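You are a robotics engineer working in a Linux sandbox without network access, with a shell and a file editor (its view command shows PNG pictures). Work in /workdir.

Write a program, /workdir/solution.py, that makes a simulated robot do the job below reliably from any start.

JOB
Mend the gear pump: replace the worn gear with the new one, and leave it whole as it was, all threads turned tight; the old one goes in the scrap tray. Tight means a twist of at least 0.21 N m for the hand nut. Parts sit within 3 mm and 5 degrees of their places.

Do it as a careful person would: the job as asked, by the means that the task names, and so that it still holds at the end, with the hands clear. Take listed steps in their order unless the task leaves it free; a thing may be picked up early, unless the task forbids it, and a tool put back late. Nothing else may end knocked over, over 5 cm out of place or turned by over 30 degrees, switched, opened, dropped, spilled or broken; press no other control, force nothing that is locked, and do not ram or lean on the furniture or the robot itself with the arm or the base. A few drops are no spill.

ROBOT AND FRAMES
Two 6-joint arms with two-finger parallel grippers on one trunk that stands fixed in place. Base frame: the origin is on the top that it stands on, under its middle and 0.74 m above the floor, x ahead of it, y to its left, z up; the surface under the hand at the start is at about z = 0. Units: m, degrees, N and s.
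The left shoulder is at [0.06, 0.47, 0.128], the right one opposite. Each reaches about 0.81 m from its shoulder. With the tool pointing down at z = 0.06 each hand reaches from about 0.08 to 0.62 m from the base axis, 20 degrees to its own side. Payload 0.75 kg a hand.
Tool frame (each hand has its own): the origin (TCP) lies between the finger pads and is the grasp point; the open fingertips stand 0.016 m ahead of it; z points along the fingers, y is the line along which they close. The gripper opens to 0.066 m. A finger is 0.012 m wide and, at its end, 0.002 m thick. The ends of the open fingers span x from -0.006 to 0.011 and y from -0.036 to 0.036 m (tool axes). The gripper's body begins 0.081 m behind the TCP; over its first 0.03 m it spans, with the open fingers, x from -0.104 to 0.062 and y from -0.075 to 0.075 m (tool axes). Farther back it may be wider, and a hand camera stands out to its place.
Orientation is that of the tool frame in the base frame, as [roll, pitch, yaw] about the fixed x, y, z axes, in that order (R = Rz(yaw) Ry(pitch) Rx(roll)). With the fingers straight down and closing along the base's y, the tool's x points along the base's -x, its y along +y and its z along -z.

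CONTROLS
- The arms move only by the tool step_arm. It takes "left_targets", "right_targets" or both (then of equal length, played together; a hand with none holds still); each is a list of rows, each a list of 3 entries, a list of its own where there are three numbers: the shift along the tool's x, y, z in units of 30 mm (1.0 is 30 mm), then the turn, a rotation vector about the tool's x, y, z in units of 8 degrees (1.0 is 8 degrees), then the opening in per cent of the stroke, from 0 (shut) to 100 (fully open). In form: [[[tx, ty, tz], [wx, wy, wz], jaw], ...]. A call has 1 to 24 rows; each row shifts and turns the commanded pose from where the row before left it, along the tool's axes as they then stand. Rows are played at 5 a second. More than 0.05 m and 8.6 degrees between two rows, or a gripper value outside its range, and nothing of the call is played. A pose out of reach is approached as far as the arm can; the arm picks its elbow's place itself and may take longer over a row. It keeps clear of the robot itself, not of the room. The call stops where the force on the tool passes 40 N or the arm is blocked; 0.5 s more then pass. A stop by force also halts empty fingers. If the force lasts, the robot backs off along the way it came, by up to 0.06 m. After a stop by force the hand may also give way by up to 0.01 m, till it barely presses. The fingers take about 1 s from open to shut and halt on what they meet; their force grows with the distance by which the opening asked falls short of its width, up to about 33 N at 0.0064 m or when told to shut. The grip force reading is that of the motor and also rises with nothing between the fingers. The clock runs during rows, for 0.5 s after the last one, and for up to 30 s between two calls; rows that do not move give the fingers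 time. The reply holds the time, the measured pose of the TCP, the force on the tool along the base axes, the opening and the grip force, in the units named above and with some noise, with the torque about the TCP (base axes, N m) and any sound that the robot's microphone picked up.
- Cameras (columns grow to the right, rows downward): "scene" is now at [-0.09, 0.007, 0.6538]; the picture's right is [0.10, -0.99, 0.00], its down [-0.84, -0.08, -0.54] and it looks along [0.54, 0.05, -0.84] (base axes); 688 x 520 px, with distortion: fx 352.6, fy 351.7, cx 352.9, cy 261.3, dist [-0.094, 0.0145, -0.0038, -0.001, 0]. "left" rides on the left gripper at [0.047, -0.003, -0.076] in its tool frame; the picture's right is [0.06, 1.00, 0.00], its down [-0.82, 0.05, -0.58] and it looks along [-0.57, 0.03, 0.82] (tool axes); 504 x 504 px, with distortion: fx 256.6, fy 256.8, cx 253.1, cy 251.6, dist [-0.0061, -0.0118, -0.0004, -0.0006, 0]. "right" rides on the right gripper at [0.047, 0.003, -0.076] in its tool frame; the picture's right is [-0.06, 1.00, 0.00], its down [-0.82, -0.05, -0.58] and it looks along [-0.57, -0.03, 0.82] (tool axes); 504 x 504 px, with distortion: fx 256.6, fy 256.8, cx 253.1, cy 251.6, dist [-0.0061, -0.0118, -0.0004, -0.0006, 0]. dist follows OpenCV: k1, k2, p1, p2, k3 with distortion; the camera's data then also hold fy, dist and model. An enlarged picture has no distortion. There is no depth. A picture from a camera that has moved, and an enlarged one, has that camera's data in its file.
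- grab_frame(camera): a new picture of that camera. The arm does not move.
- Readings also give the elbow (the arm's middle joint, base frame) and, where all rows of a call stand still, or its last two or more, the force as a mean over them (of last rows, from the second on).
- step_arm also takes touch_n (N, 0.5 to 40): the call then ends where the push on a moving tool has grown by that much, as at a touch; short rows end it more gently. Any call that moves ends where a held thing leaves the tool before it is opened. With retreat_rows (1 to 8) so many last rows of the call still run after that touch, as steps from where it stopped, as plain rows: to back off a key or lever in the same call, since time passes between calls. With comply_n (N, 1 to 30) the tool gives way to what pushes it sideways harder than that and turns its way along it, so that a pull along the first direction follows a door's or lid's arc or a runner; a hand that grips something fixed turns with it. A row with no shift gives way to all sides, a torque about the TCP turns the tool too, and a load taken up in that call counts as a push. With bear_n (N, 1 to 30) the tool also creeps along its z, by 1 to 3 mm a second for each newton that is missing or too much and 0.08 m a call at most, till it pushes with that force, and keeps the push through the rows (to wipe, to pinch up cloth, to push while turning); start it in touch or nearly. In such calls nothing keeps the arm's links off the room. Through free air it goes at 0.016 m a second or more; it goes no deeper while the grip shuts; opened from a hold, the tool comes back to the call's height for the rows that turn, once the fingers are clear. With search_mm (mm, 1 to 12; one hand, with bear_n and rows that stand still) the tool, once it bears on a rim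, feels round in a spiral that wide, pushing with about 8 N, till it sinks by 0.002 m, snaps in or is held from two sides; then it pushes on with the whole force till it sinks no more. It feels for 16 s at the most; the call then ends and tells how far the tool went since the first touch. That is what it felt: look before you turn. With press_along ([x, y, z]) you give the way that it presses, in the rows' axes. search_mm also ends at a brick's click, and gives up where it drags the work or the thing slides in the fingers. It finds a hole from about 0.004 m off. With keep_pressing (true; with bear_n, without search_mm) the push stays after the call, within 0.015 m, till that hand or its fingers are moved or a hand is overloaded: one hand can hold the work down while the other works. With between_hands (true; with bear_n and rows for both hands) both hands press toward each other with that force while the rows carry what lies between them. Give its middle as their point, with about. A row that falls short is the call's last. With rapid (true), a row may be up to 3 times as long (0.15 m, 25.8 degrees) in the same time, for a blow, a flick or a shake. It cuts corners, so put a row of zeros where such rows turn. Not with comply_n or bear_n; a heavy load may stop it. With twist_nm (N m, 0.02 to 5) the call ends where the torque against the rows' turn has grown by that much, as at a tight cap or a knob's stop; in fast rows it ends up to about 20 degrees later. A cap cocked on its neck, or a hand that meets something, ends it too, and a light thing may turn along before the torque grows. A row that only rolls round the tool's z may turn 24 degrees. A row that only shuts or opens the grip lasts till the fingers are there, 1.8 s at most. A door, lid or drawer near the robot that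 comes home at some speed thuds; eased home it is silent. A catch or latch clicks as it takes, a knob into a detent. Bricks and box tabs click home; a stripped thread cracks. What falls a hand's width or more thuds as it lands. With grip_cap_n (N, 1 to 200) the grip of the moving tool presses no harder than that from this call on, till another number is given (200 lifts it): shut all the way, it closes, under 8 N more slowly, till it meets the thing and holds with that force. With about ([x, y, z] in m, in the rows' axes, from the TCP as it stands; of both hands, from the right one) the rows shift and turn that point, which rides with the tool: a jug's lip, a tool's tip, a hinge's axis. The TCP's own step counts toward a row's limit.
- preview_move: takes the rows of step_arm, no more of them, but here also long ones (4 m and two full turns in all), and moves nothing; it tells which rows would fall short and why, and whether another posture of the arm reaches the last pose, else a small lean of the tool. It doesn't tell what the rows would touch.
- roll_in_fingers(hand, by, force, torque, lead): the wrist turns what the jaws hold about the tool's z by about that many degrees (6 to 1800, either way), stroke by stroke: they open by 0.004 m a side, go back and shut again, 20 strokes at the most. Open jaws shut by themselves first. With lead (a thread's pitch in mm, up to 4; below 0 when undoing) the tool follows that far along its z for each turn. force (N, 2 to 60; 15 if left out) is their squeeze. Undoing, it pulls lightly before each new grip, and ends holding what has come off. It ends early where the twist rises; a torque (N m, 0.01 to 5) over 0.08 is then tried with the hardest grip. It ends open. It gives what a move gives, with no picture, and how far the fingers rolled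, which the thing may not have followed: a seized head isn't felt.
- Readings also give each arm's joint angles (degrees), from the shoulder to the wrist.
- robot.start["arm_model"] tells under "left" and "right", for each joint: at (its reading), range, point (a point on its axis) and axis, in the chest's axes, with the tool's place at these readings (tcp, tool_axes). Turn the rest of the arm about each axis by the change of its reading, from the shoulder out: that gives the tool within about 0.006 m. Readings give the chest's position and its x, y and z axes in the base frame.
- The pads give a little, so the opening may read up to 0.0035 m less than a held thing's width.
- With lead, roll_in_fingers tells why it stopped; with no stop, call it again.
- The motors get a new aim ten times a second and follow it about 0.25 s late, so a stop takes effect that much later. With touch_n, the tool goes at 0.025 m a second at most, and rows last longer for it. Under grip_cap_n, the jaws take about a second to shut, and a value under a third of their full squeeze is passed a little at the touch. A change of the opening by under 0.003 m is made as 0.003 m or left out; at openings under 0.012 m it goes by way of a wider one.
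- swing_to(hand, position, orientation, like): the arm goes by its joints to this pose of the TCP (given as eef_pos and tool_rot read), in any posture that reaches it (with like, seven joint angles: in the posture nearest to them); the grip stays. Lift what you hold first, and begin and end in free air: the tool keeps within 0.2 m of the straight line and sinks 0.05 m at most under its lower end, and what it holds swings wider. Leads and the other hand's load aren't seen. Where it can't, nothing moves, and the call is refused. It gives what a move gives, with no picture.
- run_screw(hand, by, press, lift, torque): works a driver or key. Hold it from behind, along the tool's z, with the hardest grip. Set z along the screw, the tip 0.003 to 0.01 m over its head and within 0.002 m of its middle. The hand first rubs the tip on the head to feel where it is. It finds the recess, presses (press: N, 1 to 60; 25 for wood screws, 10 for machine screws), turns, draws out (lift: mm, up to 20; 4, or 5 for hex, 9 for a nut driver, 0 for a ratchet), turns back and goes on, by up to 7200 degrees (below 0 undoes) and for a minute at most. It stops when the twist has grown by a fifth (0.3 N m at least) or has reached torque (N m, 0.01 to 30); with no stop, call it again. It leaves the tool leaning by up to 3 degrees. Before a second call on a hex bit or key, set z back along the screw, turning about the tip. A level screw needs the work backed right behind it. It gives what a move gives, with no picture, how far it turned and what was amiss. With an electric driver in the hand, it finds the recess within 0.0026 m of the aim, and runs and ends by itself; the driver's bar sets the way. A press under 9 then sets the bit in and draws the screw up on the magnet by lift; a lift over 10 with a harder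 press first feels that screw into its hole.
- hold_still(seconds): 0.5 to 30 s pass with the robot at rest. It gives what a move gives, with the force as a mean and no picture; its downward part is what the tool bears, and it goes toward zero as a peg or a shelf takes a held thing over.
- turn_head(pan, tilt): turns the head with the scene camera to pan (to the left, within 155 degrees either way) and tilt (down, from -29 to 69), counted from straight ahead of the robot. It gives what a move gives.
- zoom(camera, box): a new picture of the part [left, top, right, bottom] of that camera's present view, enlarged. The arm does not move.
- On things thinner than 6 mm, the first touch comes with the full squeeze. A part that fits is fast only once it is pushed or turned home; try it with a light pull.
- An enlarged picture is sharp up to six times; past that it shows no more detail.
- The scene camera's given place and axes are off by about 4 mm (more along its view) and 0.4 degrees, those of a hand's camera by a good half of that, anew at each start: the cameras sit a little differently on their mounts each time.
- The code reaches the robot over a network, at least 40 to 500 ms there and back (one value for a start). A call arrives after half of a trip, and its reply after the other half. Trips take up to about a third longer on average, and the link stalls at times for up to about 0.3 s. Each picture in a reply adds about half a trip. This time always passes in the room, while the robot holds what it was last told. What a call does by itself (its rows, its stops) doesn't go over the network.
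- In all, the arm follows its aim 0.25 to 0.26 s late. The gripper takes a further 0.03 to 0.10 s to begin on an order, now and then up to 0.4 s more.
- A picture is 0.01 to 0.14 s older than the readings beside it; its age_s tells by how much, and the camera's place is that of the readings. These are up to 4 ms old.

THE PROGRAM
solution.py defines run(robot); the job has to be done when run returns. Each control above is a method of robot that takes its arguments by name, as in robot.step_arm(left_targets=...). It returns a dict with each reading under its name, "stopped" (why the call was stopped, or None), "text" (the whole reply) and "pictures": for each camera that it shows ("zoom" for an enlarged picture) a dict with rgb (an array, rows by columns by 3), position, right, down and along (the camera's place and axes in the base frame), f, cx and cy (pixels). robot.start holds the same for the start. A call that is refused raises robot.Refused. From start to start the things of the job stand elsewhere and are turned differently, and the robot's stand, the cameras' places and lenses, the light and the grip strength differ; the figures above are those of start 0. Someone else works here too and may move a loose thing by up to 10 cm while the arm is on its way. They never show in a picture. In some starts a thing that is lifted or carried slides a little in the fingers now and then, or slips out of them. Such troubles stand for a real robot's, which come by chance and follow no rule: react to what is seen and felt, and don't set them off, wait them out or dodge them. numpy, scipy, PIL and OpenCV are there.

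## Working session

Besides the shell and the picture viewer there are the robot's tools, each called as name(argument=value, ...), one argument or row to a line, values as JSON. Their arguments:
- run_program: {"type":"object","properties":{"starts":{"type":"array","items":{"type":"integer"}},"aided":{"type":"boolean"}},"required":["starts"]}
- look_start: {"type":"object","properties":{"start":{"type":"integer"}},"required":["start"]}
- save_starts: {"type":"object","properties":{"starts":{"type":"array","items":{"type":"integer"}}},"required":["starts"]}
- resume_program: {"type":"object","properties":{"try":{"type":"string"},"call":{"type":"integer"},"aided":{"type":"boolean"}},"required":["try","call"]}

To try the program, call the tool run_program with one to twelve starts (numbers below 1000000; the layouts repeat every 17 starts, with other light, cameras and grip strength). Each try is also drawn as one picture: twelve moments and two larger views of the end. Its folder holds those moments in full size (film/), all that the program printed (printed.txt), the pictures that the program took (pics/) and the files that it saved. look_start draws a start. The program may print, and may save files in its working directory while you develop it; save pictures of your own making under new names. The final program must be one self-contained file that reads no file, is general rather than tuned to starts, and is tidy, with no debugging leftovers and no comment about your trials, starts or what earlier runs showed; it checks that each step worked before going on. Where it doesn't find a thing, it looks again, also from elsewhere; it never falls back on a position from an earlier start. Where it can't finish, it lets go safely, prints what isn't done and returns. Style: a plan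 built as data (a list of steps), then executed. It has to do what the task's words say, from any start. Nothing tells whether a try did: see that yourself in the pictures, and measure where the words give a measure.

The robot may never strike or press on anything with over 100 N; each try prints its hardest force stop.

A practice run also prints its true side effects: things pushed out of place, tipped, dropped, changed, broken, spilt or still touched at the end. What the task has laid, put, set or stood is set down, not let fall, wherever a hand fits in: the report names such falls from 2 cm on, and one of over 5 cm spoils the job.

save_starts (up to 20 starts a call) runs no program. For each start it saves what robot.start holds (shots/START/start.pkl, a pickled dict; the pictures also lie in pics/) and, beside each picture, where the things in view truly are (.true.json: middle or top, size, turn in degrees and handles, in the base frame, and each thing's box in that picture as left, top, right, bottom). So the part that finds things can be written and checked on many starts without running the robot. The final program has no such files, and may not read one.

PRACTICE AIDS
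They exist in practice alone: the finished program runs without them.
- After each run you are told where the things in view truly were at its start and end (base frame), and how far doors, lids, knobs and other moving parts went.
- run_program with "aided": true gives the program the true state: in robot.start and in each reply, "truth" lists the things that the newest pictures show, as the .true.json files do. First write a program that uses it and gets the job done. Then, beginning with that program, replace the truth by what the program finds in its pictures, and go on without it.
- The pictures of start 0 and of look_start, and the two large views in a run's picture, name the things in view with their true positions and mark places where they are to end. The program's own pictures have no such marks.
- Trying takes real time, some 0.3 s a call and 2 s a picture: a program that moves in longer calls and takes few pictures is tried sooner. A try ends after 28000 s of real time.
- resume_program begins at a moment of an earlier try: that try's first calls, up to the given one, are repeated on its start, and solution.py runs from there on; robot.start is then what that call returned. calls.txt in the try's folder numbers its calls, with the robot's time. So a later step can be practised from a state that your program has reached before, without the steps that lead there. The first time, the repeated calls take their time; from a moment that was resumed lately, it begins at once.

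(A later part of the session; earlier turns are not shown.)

View /workdir/work/leaf.png

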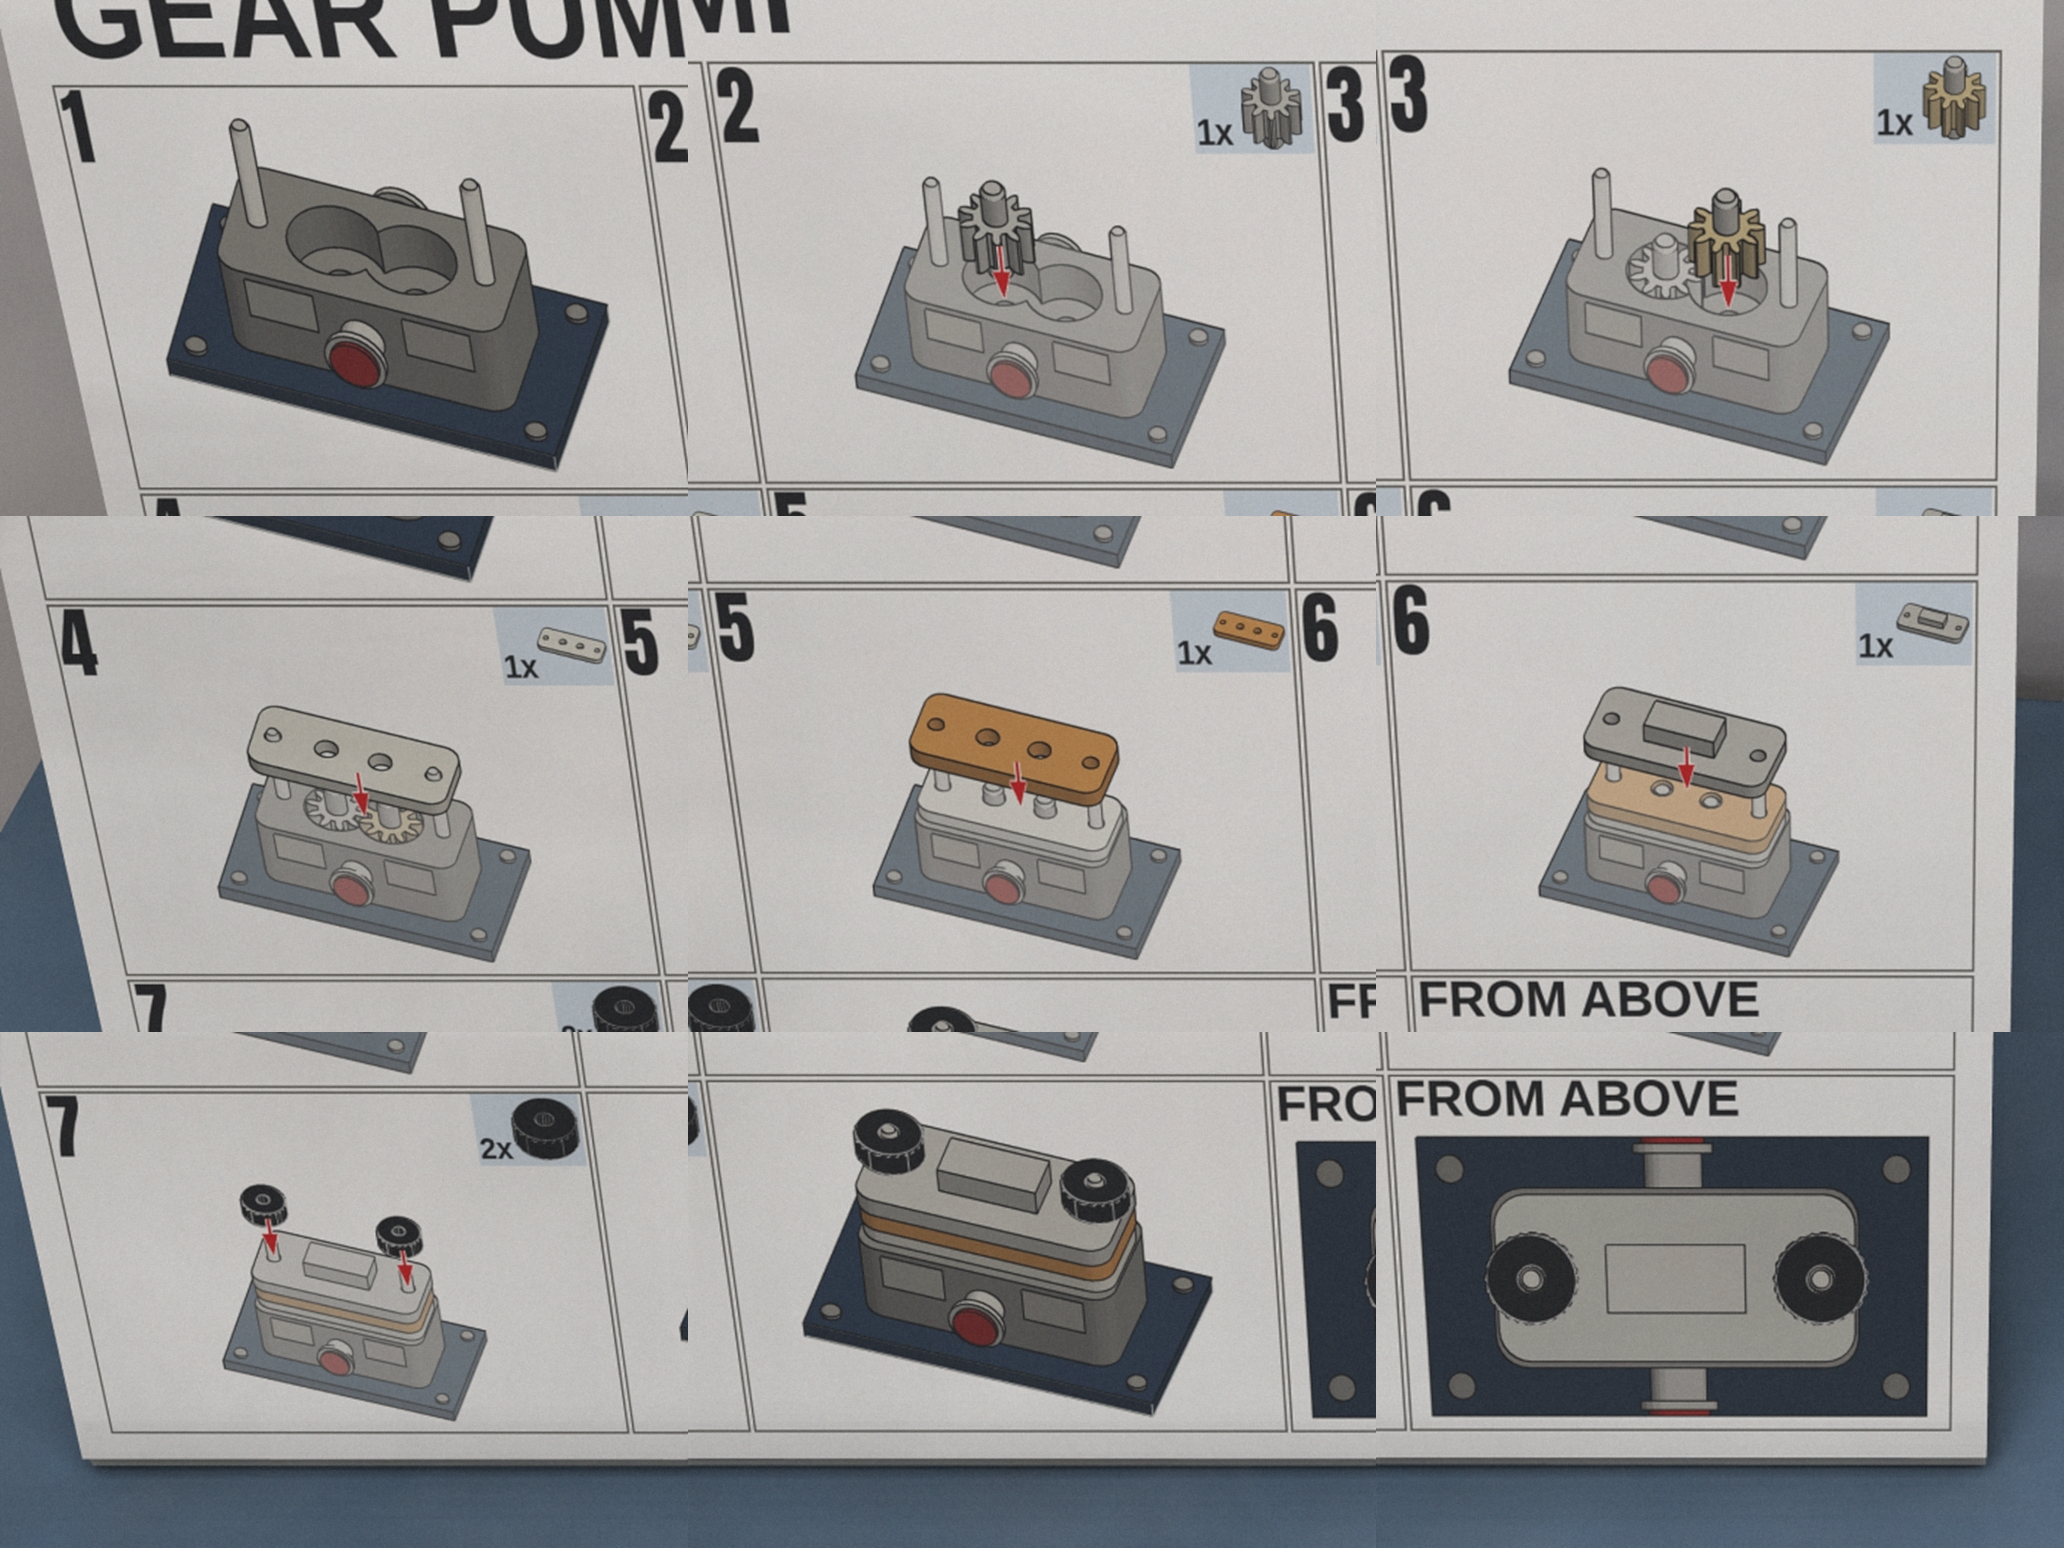

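View /workdir/work/parts.png

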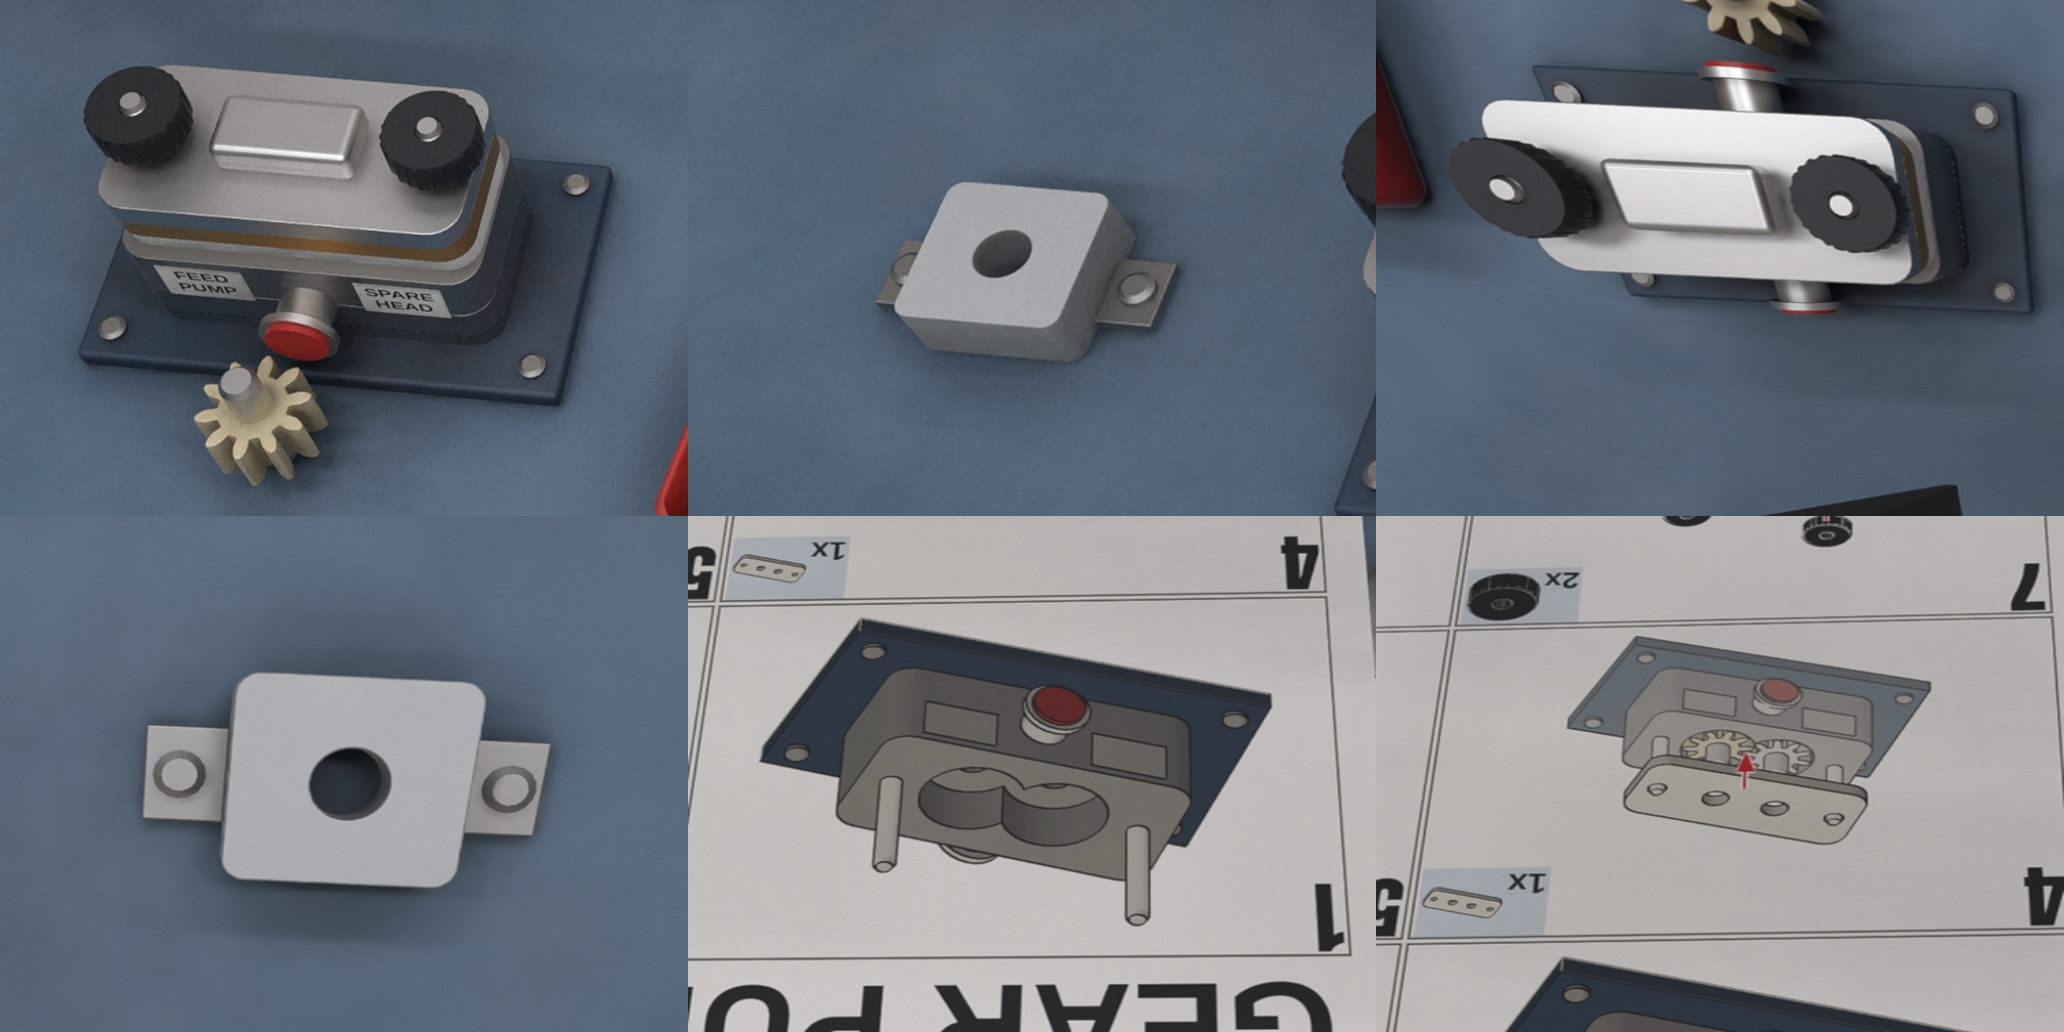

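```bash
cd /workdir
cat > solution.py <<'EOF'
import numpy as np, cv2, pickle, time
from scipy.spatial.transform import Rotation as Rot

def down(yaw):
    c, s = np.cos(np.radians(yaw)), np.sin(np.radians(yaw))
    return np.array([[c, s, 0], [s, -c, 0], [0, 0, -1.0]]).T

def pose(r):
    return np.array(r['left_eef_pos']), Rot.from_euler('xyz', r['left_tool_rot'], degrees=True).as_matrix()

def rows(p0, R0, p1, R1, jaw, step=0.03):
    w = Rot.from_matrix(R0.T @ R1).as_rotvec()
    n = int(max(1, np.ceil(np.linalg.norm(p1 - p0) / step), np.ceil(np.degrees(np.linalg.norm(w)) / 8)))
    out = []
    for i in range(n):
        R = R0 @ Rot.from_rotvec(w * i / n).as_matrix()
        out.append([list(R.T @ (p1 - p0) / n / 0.03), list(np.degrees(w) / n / 8), jaw])
    return out

def run(robot):
    log = []
    p, R = pose(robot.start)
    c = np.array([t for t in robot.start['truth'] if t['name'] == 'pump cover'][0]['centre']); c[2] = 0
    seq = [((0, 0, .25), 180, 100), ((0, 0, .18), 180, 100), ((0, 0, .18), 135, 100), ((0, 0, .18), 90, 100), ((0, 0, .13), 90, 100),
           ((0, 0, .13), 90, 75), ((0, 0, .13), 90, 45), ((0, 0, .13), 90, 15), ((0, 0, .13), 90, 0), ((0, 0, .13), 90, 100)]
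    seq += [((0.001 * i, 0, .13), 90, 100) for i in (1, 2, 3, 4, 6, 8, 7, 6, 5, 4, 2, 0)]
    seq += [((0, 0, .13 + 0.001 * i), 90, 100) for i in (2, 4, 6, 8, 12, 10, 8, 6, 4, 0)]
    seq += [((0, 0.046, .13), 90, 100), ((0, 0.046, .13), 180, 100), ((0, -0.046, .13), 180, 100), ((-0.05, 0, .13), 180, 100), ((0, -0.046, .13), 90, 100), ((0, 0, .16), 0, 100)]
    for i, (d, yaw, jaw) in enumerate(seq):
        p1, R1 = c + d, down(yaw)
        t0 = time.time()
        r = robot.step_arm(left_targets=rows(p, R, p1, R1, jaw))
        p, R = p1, R1
        pm, Rm = pose(r)
        if i == 0:
            print(r['text']); print(r.keys(), r['pictures'].keys())
        print(i, d, yaw, jaw, 'err', np.round((pm - p) * 1000, 1), np.round(Rot.from_matrix(Rm @ R.T).as_rotvec(degrees=True), 1), r['left_contact_force'], r['left_opening'], r['t'], round(time.time() - t0, 1), list(r['pictures']))
        if 'left' not in r['pictures']:
            g = robot.grab_frame(camera='left')
            if i == 0: print(g['text'], g.keys())
            r['pictures'] = g['pictures']
        r['cmd'] = (p, R)
        log.append(r)
    pickle.dump(log, open('log.pkl', 'wb'))
EOF
```

```text
(no output)
```

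run_program(
  starts=[0],
  aided=true,
)

```text
start 0: the program ran to its end; ended at 52 s after 76 calls; force stops 0; side effects: none; picture: runs/003_start0/film.png
truly, at the start (base frame, m): new gear middle [0.191, 0.278, 0.025], turned -36.0 degrees; wear plate middle [0.26, 0.272, 0.052], turned -90.0 degrees; bearing plate middle [0.26, 0.272, 0.061], turned -90.0 degrees; pump cover middle [0.26, 0.272, 0.077], turned -90.0 degrees; hand nut middle [0.26, 0.318, 0.084], turned -90.0 degrees; hand nut middle [0.26, 0.226, 0.084], turned -90.0 degrees; scrap tray top [0.206, 0.076, 0.004], turned -100.0 degrees; stirrer gland middle [0.262, -0.669, 0.077], turned -90.0 degrees; stem thermometer middle [0.2, -0.669, 0.049], turned -90.0 degrees; leaflet middle [0.556, 0.26, 0.133], turned -84.0 degrees; leaflet middle [0.539, -0.308, 0.133], turned -90.0 degrees; paddle stirrer middle [0.475, -0.765, 0.09], turned -90.0 degrees; scrap tray middle [0.206, 0.076, 0.018], turned -100.0 degrees
truly, at the end (base frame, m): new gear middle [0.191, 0.278, 0.025], turned -36.0 degrees; wear plate middle [0.26, 0.272, 0.052], turned -90.0 degrees; bearing plate middle [0.26, 0.272, 0.061], turned -90.0 degrees; pump cover middle [0.26, 0.272, 0.077], turned -90.0 degrees; hand nut middle [0.26, 0.318, 0.084], turned -90.0 degrees; hand nut middle [0.26, 0.226, 0.084], turned -90.0 degrees; scrap tray top [0.206, 0.076, 0.004], turned -100.0 degrees; scrap tray middle [0.206, 0.076, 0.018], turned -100.0 degrees; leaflet middle [0.556, 0.26, 0.133], turned -84.0 degrees; stirrer gland middle [0.262, -0.669, 0.077], turned -90.0 degrees; stem thermometer middle [0.2, -0.669, 0.049], turned -90.0 degrees; centring ring middle [0.226, -0.052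, 0.007], turned -90.0 degrees; centring ring middle [0.298, -0.052, 0.007], turned -90.0 degrees; centring ring middle [0.37, -0.052, 0.007], turned -90.0 degrees; leaflet middle [0.539, -0.308, 0.133], turned -90.0 degrees; vent plug middle [0.315, -0.118, 0.024], turned -90.0 degrees
1] 0.0659 19.1 0.5 []
13 (0.004, 0, 0.13) 90 100 err [-1.1  1.6  1.3] [ 0.  -0.4  0.3] [-7.2, 5.3, -0.6] 0.0659 20.1 0.4 []
14 (0.006, 0, 0.13) 90 100 err [-1.5  3.   0.1] [ 0.2 -0.2  0.2] [-9.3, 6.9, -1.9] 0.0659 21.1 0.4 []
15 (0.008, 0, 0.13) 90 100 err [-2.2  1.7  0.1] [ 0.2 -0.3  0.3] [-9.5, 7.1, -4.0] 0.0659 22.1 0.4 []
16 (0.007, 0, 0.13) 90 100 err [-0.9  1.5  0.2] [ 0.2 -0.3  0.3] [-5.9, 6.2, -1.4] 0.0659 23.1 0.4 []
17 (0.006, 0, 0.13) 90 100 err [0.2 1.4 0.3] [ 0.2 -0.3  0.3] [-3.9, 4.0, -0.4] 0.0659 24.1 0.4 []
18 (0.005, 0, 0.13) 90 100 err [0.9 0.9 0.4] [ 0.2 -0.3  0.2] [1.1, 1.3, 0.6] 0.0659 25.1 0.4 []
19 (0.004, 0, 0.13) 90 100 err [1.8 0.9 0.4] [ 0.2 -0.3  0.2] [1.9, -1.5, 1.0] 0.0659 26.1 0.4 []
20 (0.002, 0, 0.13) 90 100 err [2.7 0.1 0.1] [ 0.2 -0.3  0.2] [6.9, -5.7, 4.3] 0.0659 27.1 0.4 []
21 (0.0, 0, 0.13) 90 100 err [ 3.1  0.1 -1.3] [ 0.4 -0.1  0.2] [8.2, -6.4, 3.5] 0.0659 28.1 0.4 []
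22 (0, 0, 0.132) 90 100 err [ 1.9 -0.3 -3.4] [ 0.4 -0.1  0.2] [5.0, -3.1, -2.2] 0.0659 29.1 0.4 []
23 (0, 0, 0.134) 90 100 err [ 1.1  0.5 -5. ] [0.7 0.2 0.2] [3.6, -3.3, -5.6] 0.0659 30.1 0.4 []
24 (0, 0, 0.136) 90 100 err [ 0.3  1.5 -6.9] [1.  0.4 0.2] [0.4, 1.2, -8.1] 0.0659 31.1 0.4 []
25 (0, 0, 0.138) 90 100 err [ 0.1  1.5 -7.1] [1.1 0.6 0.2] [0.0, 1.3, -9.0] 0.0659 32.1 0.4 []
26 (0, 0, 0.14200000000000002) 90 100 err [-0.6  2.1 -9. ] [1.3 0.8 0.2] [0.1, -0.6, -10.7] 0.0659 33.1 0.5 []
27 (0, 0, 0.14) 90 100 err [-0.5  2.  -6.5] [1.2 0.7 0.2] [2.6, -2.7, -4.8] 0.0659 34.1 0.4 []
28 (0, 0, 0.138) 90 100 err [ 0.3  1.4 -4.1] [1.  0.5 0.2] [4.8, -4.0, -0.6] 0.0659 35.1 0.4 []
29 (0, 0, 0.136) 90 100 err [ 1.2  0.3 -2.2] [0.8 0.2 0.2] [7.6, -5.2, 0.5] 0.0659 36.1 0.4 []
30 (0, 0, 0.134) 90 100 err [ 1.5 -0.5 -0.5] [0.5 0.  0.2] [7.8, -6.4, 4.3] 0.0659 37.1 0.4 []
31 (0, 0, 0.13) 90 100 err [ 1.7 -0.8  1.5] [ 0.3 -0.2  0.2] [5.3, -6.3, 5.3] 0.0659 38.1 0.4 []
32 (0, 0.046, 0.13) 90 100 err [ 3.2 -2.4 -1.6] [0.6 0.1 0.1] [9.9, -9.6, -0.6] 0.0659 39.3 0.5 []
33 (0, 0.046, 0.13) 180 100 err [ 2.1  0.  -2.6] [ 0.6  0.2 -0.1] [10.4, -5.7, 3.0] 0.0659 42.5 1.3 []
34 (0, -0.046, 0.13) 180 100 err [-0.9  3.2  0.3] [ 0.2 -0.4  0.3] [-7.8, 10.0, -4.5] 0.0659 44.1 0.7 []
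35 (-0.05, 0, 0.13) 180 100 err [ 3.2 -2.6 -4.6] [0.8 0.  0.2] [9.1, -10.0, 1.2] 0.0659 45.5 0.6 []
36 (0, -0.046, 0.13) 90 100 err [-2.   3.2 -0.4] [ 0.2 -0.4  0.5] [-8.9, 10.4, -3.5] 0.0659 48.7 1.3 []
37 (0, 0, 0.16) 0 100 err [ 2.5 -2.8 -4.7] [0.9 0.2 0.3] [9.4, -11.5, 0.9] 0.0659 51.9 1.3 []
```

```bash
cd /workdir && ls runs; d=$(ls -d runs/* | tail -1); ls $d; cat $d/printed.txt
```

```text
002_start0
003_start0
calls.txt
film
film.png
log.pkl
pics
printed.txt
solution.py
t: 1.8
left_eef_pos: [0.2578, 0.2742, 0.2477]
left_tool_rot: [179.4, -0.3, 180.0]
left_contact_force: [-7.3, 9.6, -7.1]
left_moment: [0.23, 0.39, -0.03]
left_opening: 0.0659
left_grasp_force: 0.0
left_joint angles: [44.9, -14.8, 0.0, 102.1, -0.2, 93.3, 44.8]
left_elbow: [0.046, 0.4841, 0.433]
right_eef_pos: [0.3004, -0.4702, 0.3261]
right_tool_rot: [-179.9, -0.5, 179.9]
right_contact_force: [-1.4, -0.1, -2.6]
right_moment: [0.01, -0.3, 0.0]
right_opening: 0.0659
right_grasp_force: 0.1
right_joint angles: [0.0, -19.2, 0.0, 90.7, -0.1, 109.0, 0.0]
right_elbow: [0.0179, -0.4699, 0.4311]
left joints allow a turn about the tool's z of: [220.0, -130.0]
chest position: [0.0, 0.0001, 0.1281]
chest axes: [[1.0, 0.0, 0.0], [0.0, 1.0, 0.0], [0.0, 0.0, 1.0]]
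head pan, tilt: [5.7, 57.2]
dict_keys(['stopped', 'text', 't', 'left_eef_pos', 'left_tool_rot', 'left_contact_force', 'left_moment', 'left_opening', 'left_grasp_force', 'left_joint angles', 'left_elbow', 'right_eef_pos', 'right_tool_rot', 'right_contact_force', 'right_moment', 'right_opening', 'right_grasp_force', 'right_joint angles', 'right_elbow', "left joints allow a turn about the tool's z of", 'chest position', 'chest axes', 'head pan, tilt', 'truth', 'pictures']) dict_keys([])
0 (0, 0, 0.25) 180 100 err [-2.2  2.2 -2.3] [ 0.6  0.3 -0. ] [-7.3, 9.6, -7.1] 0.0659 1.8 0.9 []
taken dict_keys(['stopped', 'text', 'taken', 'truth', 'pictures'])
1 (0, 0, 0.18) 180 100 err [ 0.1 -2.2  5.3] [-0.1 -0.4 -0.1] [-0.9, -1.8, 6.2] 0.0659 3.2 0.6 []
2 (0, 0, 0.18) 135 100 err [ 0.5 -0.9  2.2] [ 0.1 -0.6  0.3] [1.5, -3.1, 3.3] 0.0659 5.2 0.9 []
3 (0, 0, 0.18) 90 100 err [1.5 0.4 1.7] [ 0.2 -0.6  0.6] [0.7, -0.1, 5.5] 0.0659 7.2 0.8 []
4 (0, 0, 0.13) 90 100 err [ 1.3 -0.5  4.2] [ 0.  -0.8  0.3] [1.5, -0.1, 7.2] 0.0659 8.4 0.5 []
5 (0, 0, 0.13) 90 75 err [ 0.6 -0.1  2.6] [ 0.1 -0.8  0.2] [1.6, -0.6, 6.1] 0.05 9.8 0.6 []
6 (0, 0, 0.13) 90 45 err [ 0.3 -0.6  2.2] [-0.1 -0.7  0.3] [1.2, -2.7, 6.5] 0.03 11.2 0.6 []
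7 (0, 0, 0.13) 90 15 err [ 0.3 -0.4  2.2] [ 0.  -0.6  0.3] [-0.9, -0.2, 3.7] 0.01 12.6 0.6 []
8 (0, 0, 0.13) 90 0 err [ 0.3 -0.2  1.9] [ 0.  -0.6  0.3] [-1.7, 1.8, 3.9] 0.0 13.8 0.5 []
9 (0, 0, 0.13) 90 100 err [0.4 0.  1.8] [ 0.1 -0.7  0.3] [-1.6, 3.0, -1.1] 0.0659 16.1 0.8 []
10 (0.001, 0, 0.13) 90 100 err [-0.1  0.4  1.9] [ 0.  -0.5  0.2] [-4.7, 2.6, 0.4] 0.0659 17.1 0.4 []
11 (0.002, 0, 0.13) 90 100 err [0.1 1.4 1.6] [ 0.  -0.5  0.2] [-6.2, 4.0, -0.7] 0.0659 18.1 0.4 []
12 (0.003, 0, 0.13) 90 100 err [-0.3  1.6  1.2] [ 0.  -0.4  0.2] [-7.6, 5.4, -1.1] 0.0659 19.1 0.5 []
13 (0.004, 0, 0.13) 90 100 err [-1.1  1.6  1.3] [ 0.  -0.4  0.3] [-7.2, 5.3, -0.6] 0.0659 20.1 0.4 []
14 (0.006, 0, 0.13) 90 100 err [-1.5  3.   0.1] [ 0.2 -0.2  0.2] [-9.3, 6.9, -1.9] 0.0659 21.1 0.4 []
15 (0.008, 0, 0.13) 90 100 err [-2.2  1.7  0.1] [ 0.2 -0.3  0.3] [-9.5, 7.1, -4.0] 0.0659 22.1 0.4 []
16 (0.007, 0, 0.13) 90 100 err [-0.9  1.5  0.2] [ 0.2 -0.3  0.3] [-5.9, 6.2, -1.4] 0.0659 23.1 0.4 []
17 (0.006, 0, 0.13) 90 100 err [0.2 1.4 0.3] [ 0.2 -0.3  0.3] [-3.9, 4.0, -0.4] 0.0659 24.1 0.4 []
18 (0.005, 0, 0.13) 90 100 err [0.9 0.9 0.4] [ 0.2 -0.3  0.2] [1.1, 1.3, 0.6] 0.0659 25.1 0.4 []
19 (0.004, 0, 0.13) 90 100 err [1.8 0.9 0.4] [ 0.2 -0.3  0.2] [1.9, -1.5, 1.0] 0.0659 26.1 0.4 []
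20 (0.002, 0, 0.13) 90 100 err [2.7 0.1 0.1] [ 0.2 -0.3  0.2] [6.9, -5.7, 4.3] 0.0659 27.1 0.4 []
21 (0.0, 0, 0.13) 90 100 err [ 3.1  0.1 -1.3] [ 0.4 -0.1  0.2] [8.2, -6.4, 3.5] 0.0659 28.1 0.4 []
22 (0, 0, 0.132) 90 100 err [ 1.9 -0.3 -3.4] [ 0.4 -0.1  0.2] [5.0, -3.1, -2.2] 0.0659 29.1 0.4 []
23 (0, 0, 0.134) 90 100 err [ 1.1  0.5 -5. ] [0.7 0.2 0.2] [3.6, -3.3, -5.6] 0.0659 30.1 0.4 []
24 (0, 0, 0.136) 90 100 err [ 0.3  1.5 -6.9] [1.  0.4 0.2] [0.4, 1.2, -8.1] 0.0659 31.1 0.4 []
25 (0, 0, 0.138) 90 100 err [ 0.1  1.5 -7.1] [1.1 0.6 0.2] [0.0, 1.3, -9.0] 0.0659 32.1 0.4 []
26 (0, 0, 0.14200000000000002) 90 100 err [-0.6  2.1 -9. ] [1.3 0.8 0.2] [0.1, -0.6, -10.7] 0.0659 33.1 0.5 []
27 (0, 0, 0.14) 90 100 err [-0.5  2.  -6.5] [1.2 0.7 0.2] [2.6, -2.7, -4.8] 0.0659 34.1 0.4 []
28 (0, 0, 0.138) 90 100 err [ 0.3  1.4 -4.1] [1.  0.5 0.2] [4.8, -4.0, -0.6] 0.0659 35.1 0.4 []
29 (0, 0, 0.136) 90 100 err [ 1.2  0.3 -2.2] [0.8 0.2 0.2] [7.6, -5.2, 0.5] 0.0659 36.1 0.4 []
30 (0, 0, 0.134) 90 100 err [ 1.5 -0.5 -0.5] [0.5 0.  0.2] [7.8, -6.4, 4.3] 0.0659 37.1 0.4 []
31 (0, 0, 0.13) 90 100 err [ 1.7 -0.8  1.5] [ 0.3 -0.2  0.2] [5.3, -6.3, 5.3] 0.0659 38.1 0.4 []
32 (0, 0.046, 0.13) 90 100 err [ 3.2 -2.4 -1.6] [0.6 0.1 0.1] [9.9, -9.6, -0.6] 0.0659 39.3 0.5 []
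33 (0, 0.046, 0.13) 180 100 err [ 2.1  0.  -2.6] [ 0.6  0.2 -0.1] [10.4, -5.7, 3.0] 0.0659 42.5 1.3 []
34 (0, -0.046, 0.13) 180 100 err [-0.9  3.2  0.3] [ 0.2 -0.4  0.3] [-7.8, 10.0, -4.5] 0.0659 44.1 0.7 []
35 (-0.05, 0, 0.13) 180 100 err [ 3.2 -2.6 -4.6] [0.8 0.  0.2] [9.1, -10.0, 1.2] 0.0659 45.5 0.6 []
36 (0, -0.046, 0.13) 90 100 err [-2.   3.2 -0.4] [ 0.2 -0.4  0.5] [-8.9, 10.4, -3.5] 0.0659 48.7 1.3 []
37 (0, 0, 0.16) 0 100 err [ 2.5 -2.8 -4.7] [0.9 0.2 0.3] [9.4, -11.5, 0.9] 0.0659 51.9 1.3 []
```

```bash
cd /workdir && cat > work/mont.py <<'EOF'
import cv2, numpy as np
def mont(ims, path, cols=4, labels=None, size=None, rgb=True):
    out=[]
    for i,im in enumerate(ims):
        im=np.ascontiguousarray(im[...,::-1] if rgb else im)
        if size: im=cv2.resize(im,size,interpolation=cv2.INTER_AREA if size[0]<im.shape[1] else cv2.INTER_CUBIC)
        if labels is not None: cv2.putText(im,str(labels[i]),(5,im.shape[0]-8),0,0.55,(0,255,255),1,cv2.LINE_AA)
        out.append(im)
    while len(out)%cols: out.append(np.zeros_like(out[0]))
    cv2.imwrite(path,np.vstack([np.hstack(out[i:i+cols]) for i in range(0,len(out),cols)]))
EOF
python3 -c "
import pickle,sys
sys.path.insert(0,'work')
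from mont import mont
L=pickle.load(open('runs/003_start0/log.pkl','rb'))
ix=[0,1,3,4,5,7,8,33,34,35,36,37]
mont([L[i]['pictures']['left']['rgb'] for i in ix],'work/a.png',4,ix)
"
```

```text
(no output)
```

View /workdir/work/a.png

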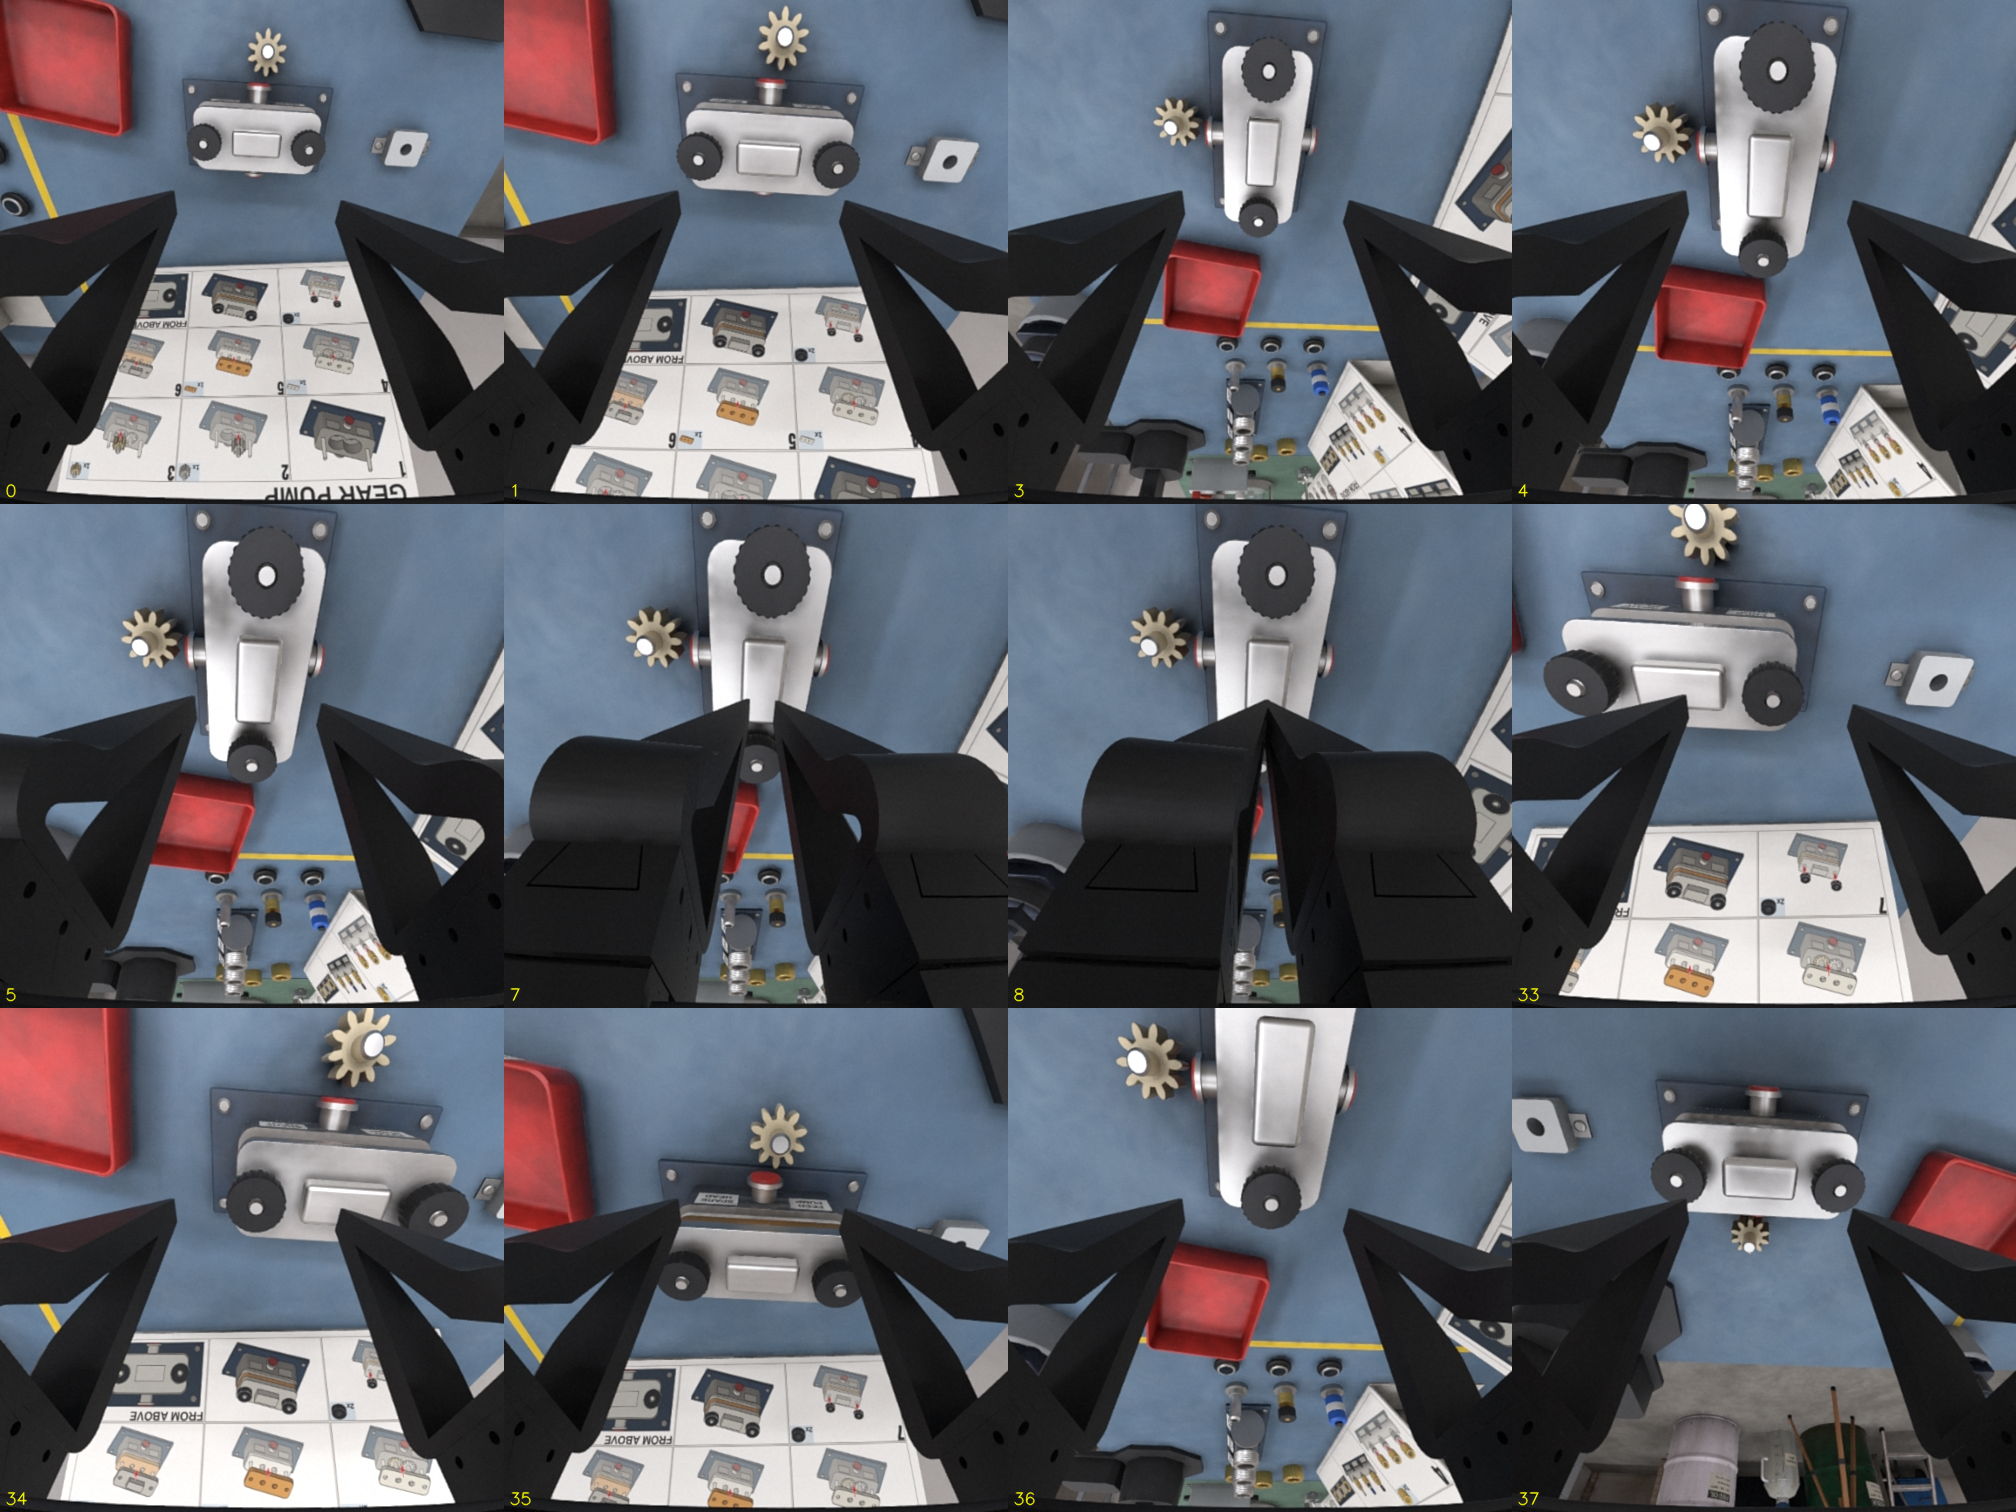

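```bash
cd /workdir
python3 -c "
import pickle,sys,cv2,numpy as np
sys.path.insert(0,'work')
from mont import mont
from scipy.spatial.transform import Rotation as Rot
for i in range(17):
    d=pickle.load(open(f'shots/{i}/start.pkl','rb'))
    R=Rot.from_euler('xyz',d['left_tool_rot'],degrees=True).as_matrix(); p=np.array(d['left_eef_pos'])
    c=d['pictures']['left']
    Rc=np.array([c['right'],c['down'],c['along']]).T
    s=d['pictures']['scene']
    print(i,np.round(R.T@(c['position']-p)*1000,1),np.round(Rot.from_matrix(R.T@Rc).as_euler('xyz',degrees=True),1),c['f'],c['fy'],c['cx'],c['cy'],c['dist'],c['rgb'].shape,s['f'],s['dist'][:2],s['rgb'].shape)
L=pickle.load(open('runs/003_start0/log.pkl','rb'))
ims=[]
for i in [4,6]:
    im=L[i]['pictures']['left']['rgb'][170:400,90:430]
    ims.append(cv2.resize(((im/255.)**0.6*255).astype(np.uint8),None,fx=3,fy=3,interpolation=cv2.INTER_CUBIC))
mont(ims,'work/a.png',2)
"
```

```text
0 [ 46.5  -2.2 -75.6] [-35.2   0.   86.5] 256.6 256.8 253.1 251.6 [-0.0061 -0.0118 -0.0004 -0.0006  0.    ] (504, 504, 3) 352.6 [-0.094   0.0145] (520, 688, 3)
1 [ 47.7  -3.3 -76. ] [-35.1   0.   86.5] 256.6 256.8 253.1 251.6 [-0.0061 -0.0118 -0.0004 -0.0006  0.    ] (504, 504, 3) 392.9 [-0.094   0.0145] (520, 688, 3)
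2 [ 46.6  -3.5 -75.9] [-35.1  -0.   86.5] 256.6 256.8 253.1 251.6 [-0.0061 -0.0118 -0.0004 -0.0006  0.    ] (504, 504, 3) 371.5 [-0.094   0.0145] (520, 688, 3)
3 [ 47.8  -2.1 -75.9] [-35.1  -0.   86.6] 256.6 256.8 253.1 251.6 [-0.0061 -0.0118 -0.0004 -0.0006  0.    ] (504, 504, 3) 400.8 [-0.094   0.0145] (520, 688, 3)
4 [ 46.3  -2.8 -75.3] [-35.   -0.1  86.5] 256.6 256.8 253.1 251.6 [-0.0061 -0.0118 -0.0004 -0.0006  0.    ] (504, 504, 3) 364.1 [-0.094   0.0145] (520, 688, 3)
5 [ 47.6  -3.7 -75.6] [-35.1   0.   86.5] 256.6 256.8 253.1 251.6 [-0.0061 -0.0118 -0.0004 -0.0006  0.    ] (504, 504, 3) 395.0 [-0.094   0.0145] (520, 688, 3)
6 [ 46.2  -3.  -75.7] [-35.1  -0.   86.6] 256.6 256.8 253.1 251.6 [-0.0061 -0.0118 -0.0004 -0.0006  0.    ] (504, 504, 3) 344.0 [-0.094   0.0145] (520, 688, 3)
7 [ 46.2  -3.8 -75.6] [-35.1   0.   86.6] 256.6 256.8 253.1 251.6 [-0.0061 -0.0118 -0.0004 -0.0006  0.    ] (504, 504, 3) 358.4 [-0.094   0.0145] (520, 688, 3)
8 [ 47.8  -2.5 -75.7] [-35.2   0.   86.6] 256.6 256.8 253.1 251.6 [-0.0061 -0.0118 -0.0004 -0.0006  0.    ] (504, 504, 3) 327.4 [-0.094   0.0145] (520, 688, 3)
9 [ 48.9  -3.4 -74.8] [-35.   -0.1  86.5] 256.6 256.8 253.1 251.6 [-0.0061 -0.0118 -0.0004 -0.0006  0.    ] (504, 504, 3) 332.3 [-0.094   0.0145] (520, 688, 3)
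10 [ 46.3  -3.5 -75.8] [-35.    0.   86.7] 256.6 256.8 253.1 251.6 [-0.0061 -0.0118 -0.0004 -0.0006  0.    ] (504, 504, 3) 370.9 [-0.094   0.0145] (520, 688, 3)
11 [ 46.   -2.9 -76. ] [-35.1   0.   86.4] 256.6 256.8 253.1 251.6 [-0.0061 -0.0118 -0.0004 -0.0006  0.    ] (504, 504, 3) 382.7 [-0.094   0.0145] (520, 688, 3)
12 [ 47.1  -3.9 -75.8] [-34.9  -0.1  86.6] 256.6 256.8 253.1 251.6 [-0.0061 -0.0118 -0.0004 -0.0006  0.    ] (504, 504, 3) 348.8 [-0.094   0.0145] (520, 688, 3)
13 [ 46.9  -3.7 -75.7] [-35.   -0.   86.6] 256.6 256.8 253.1 251.6 [-0.0061 -0.0118 -0.0004 -0.0006  0.    ] (504, 504, 3) 369.7 [-0.094   0.0145] (520, 688, 3)
14 [ 46.5  -2.2 -75.5] [-35.2   0.1  86.4] 256.6 256.8 253.1 251.6 [-0.0061 -0.0118 -0.0004 -0.0006  0.    ] (504, 504, 3) 406.9 [-0.094   0.0145] (520, 688, 3)
15 [ 45.9  -1.9 -75.9] [-35.   -0.   86.6] 256.6 256.8 253.1 251.6 [-0.0061 -0.0118 -0.0004 -0.0006  0.    ] (504, 504, 3) 398.9 [-0.094   0.0145] (520, 688, 3)
16 [ 47.1  -1.6 -75.5] [-35.1   0.1  86.6] 256.6 256.8 253.1 251.6 [-0.0061 -0.0118 -0.0004 -0.0006  0.    ] (504, 504, 3) 320.8 [-0.094   0.0145] (520, 688, 3)
```

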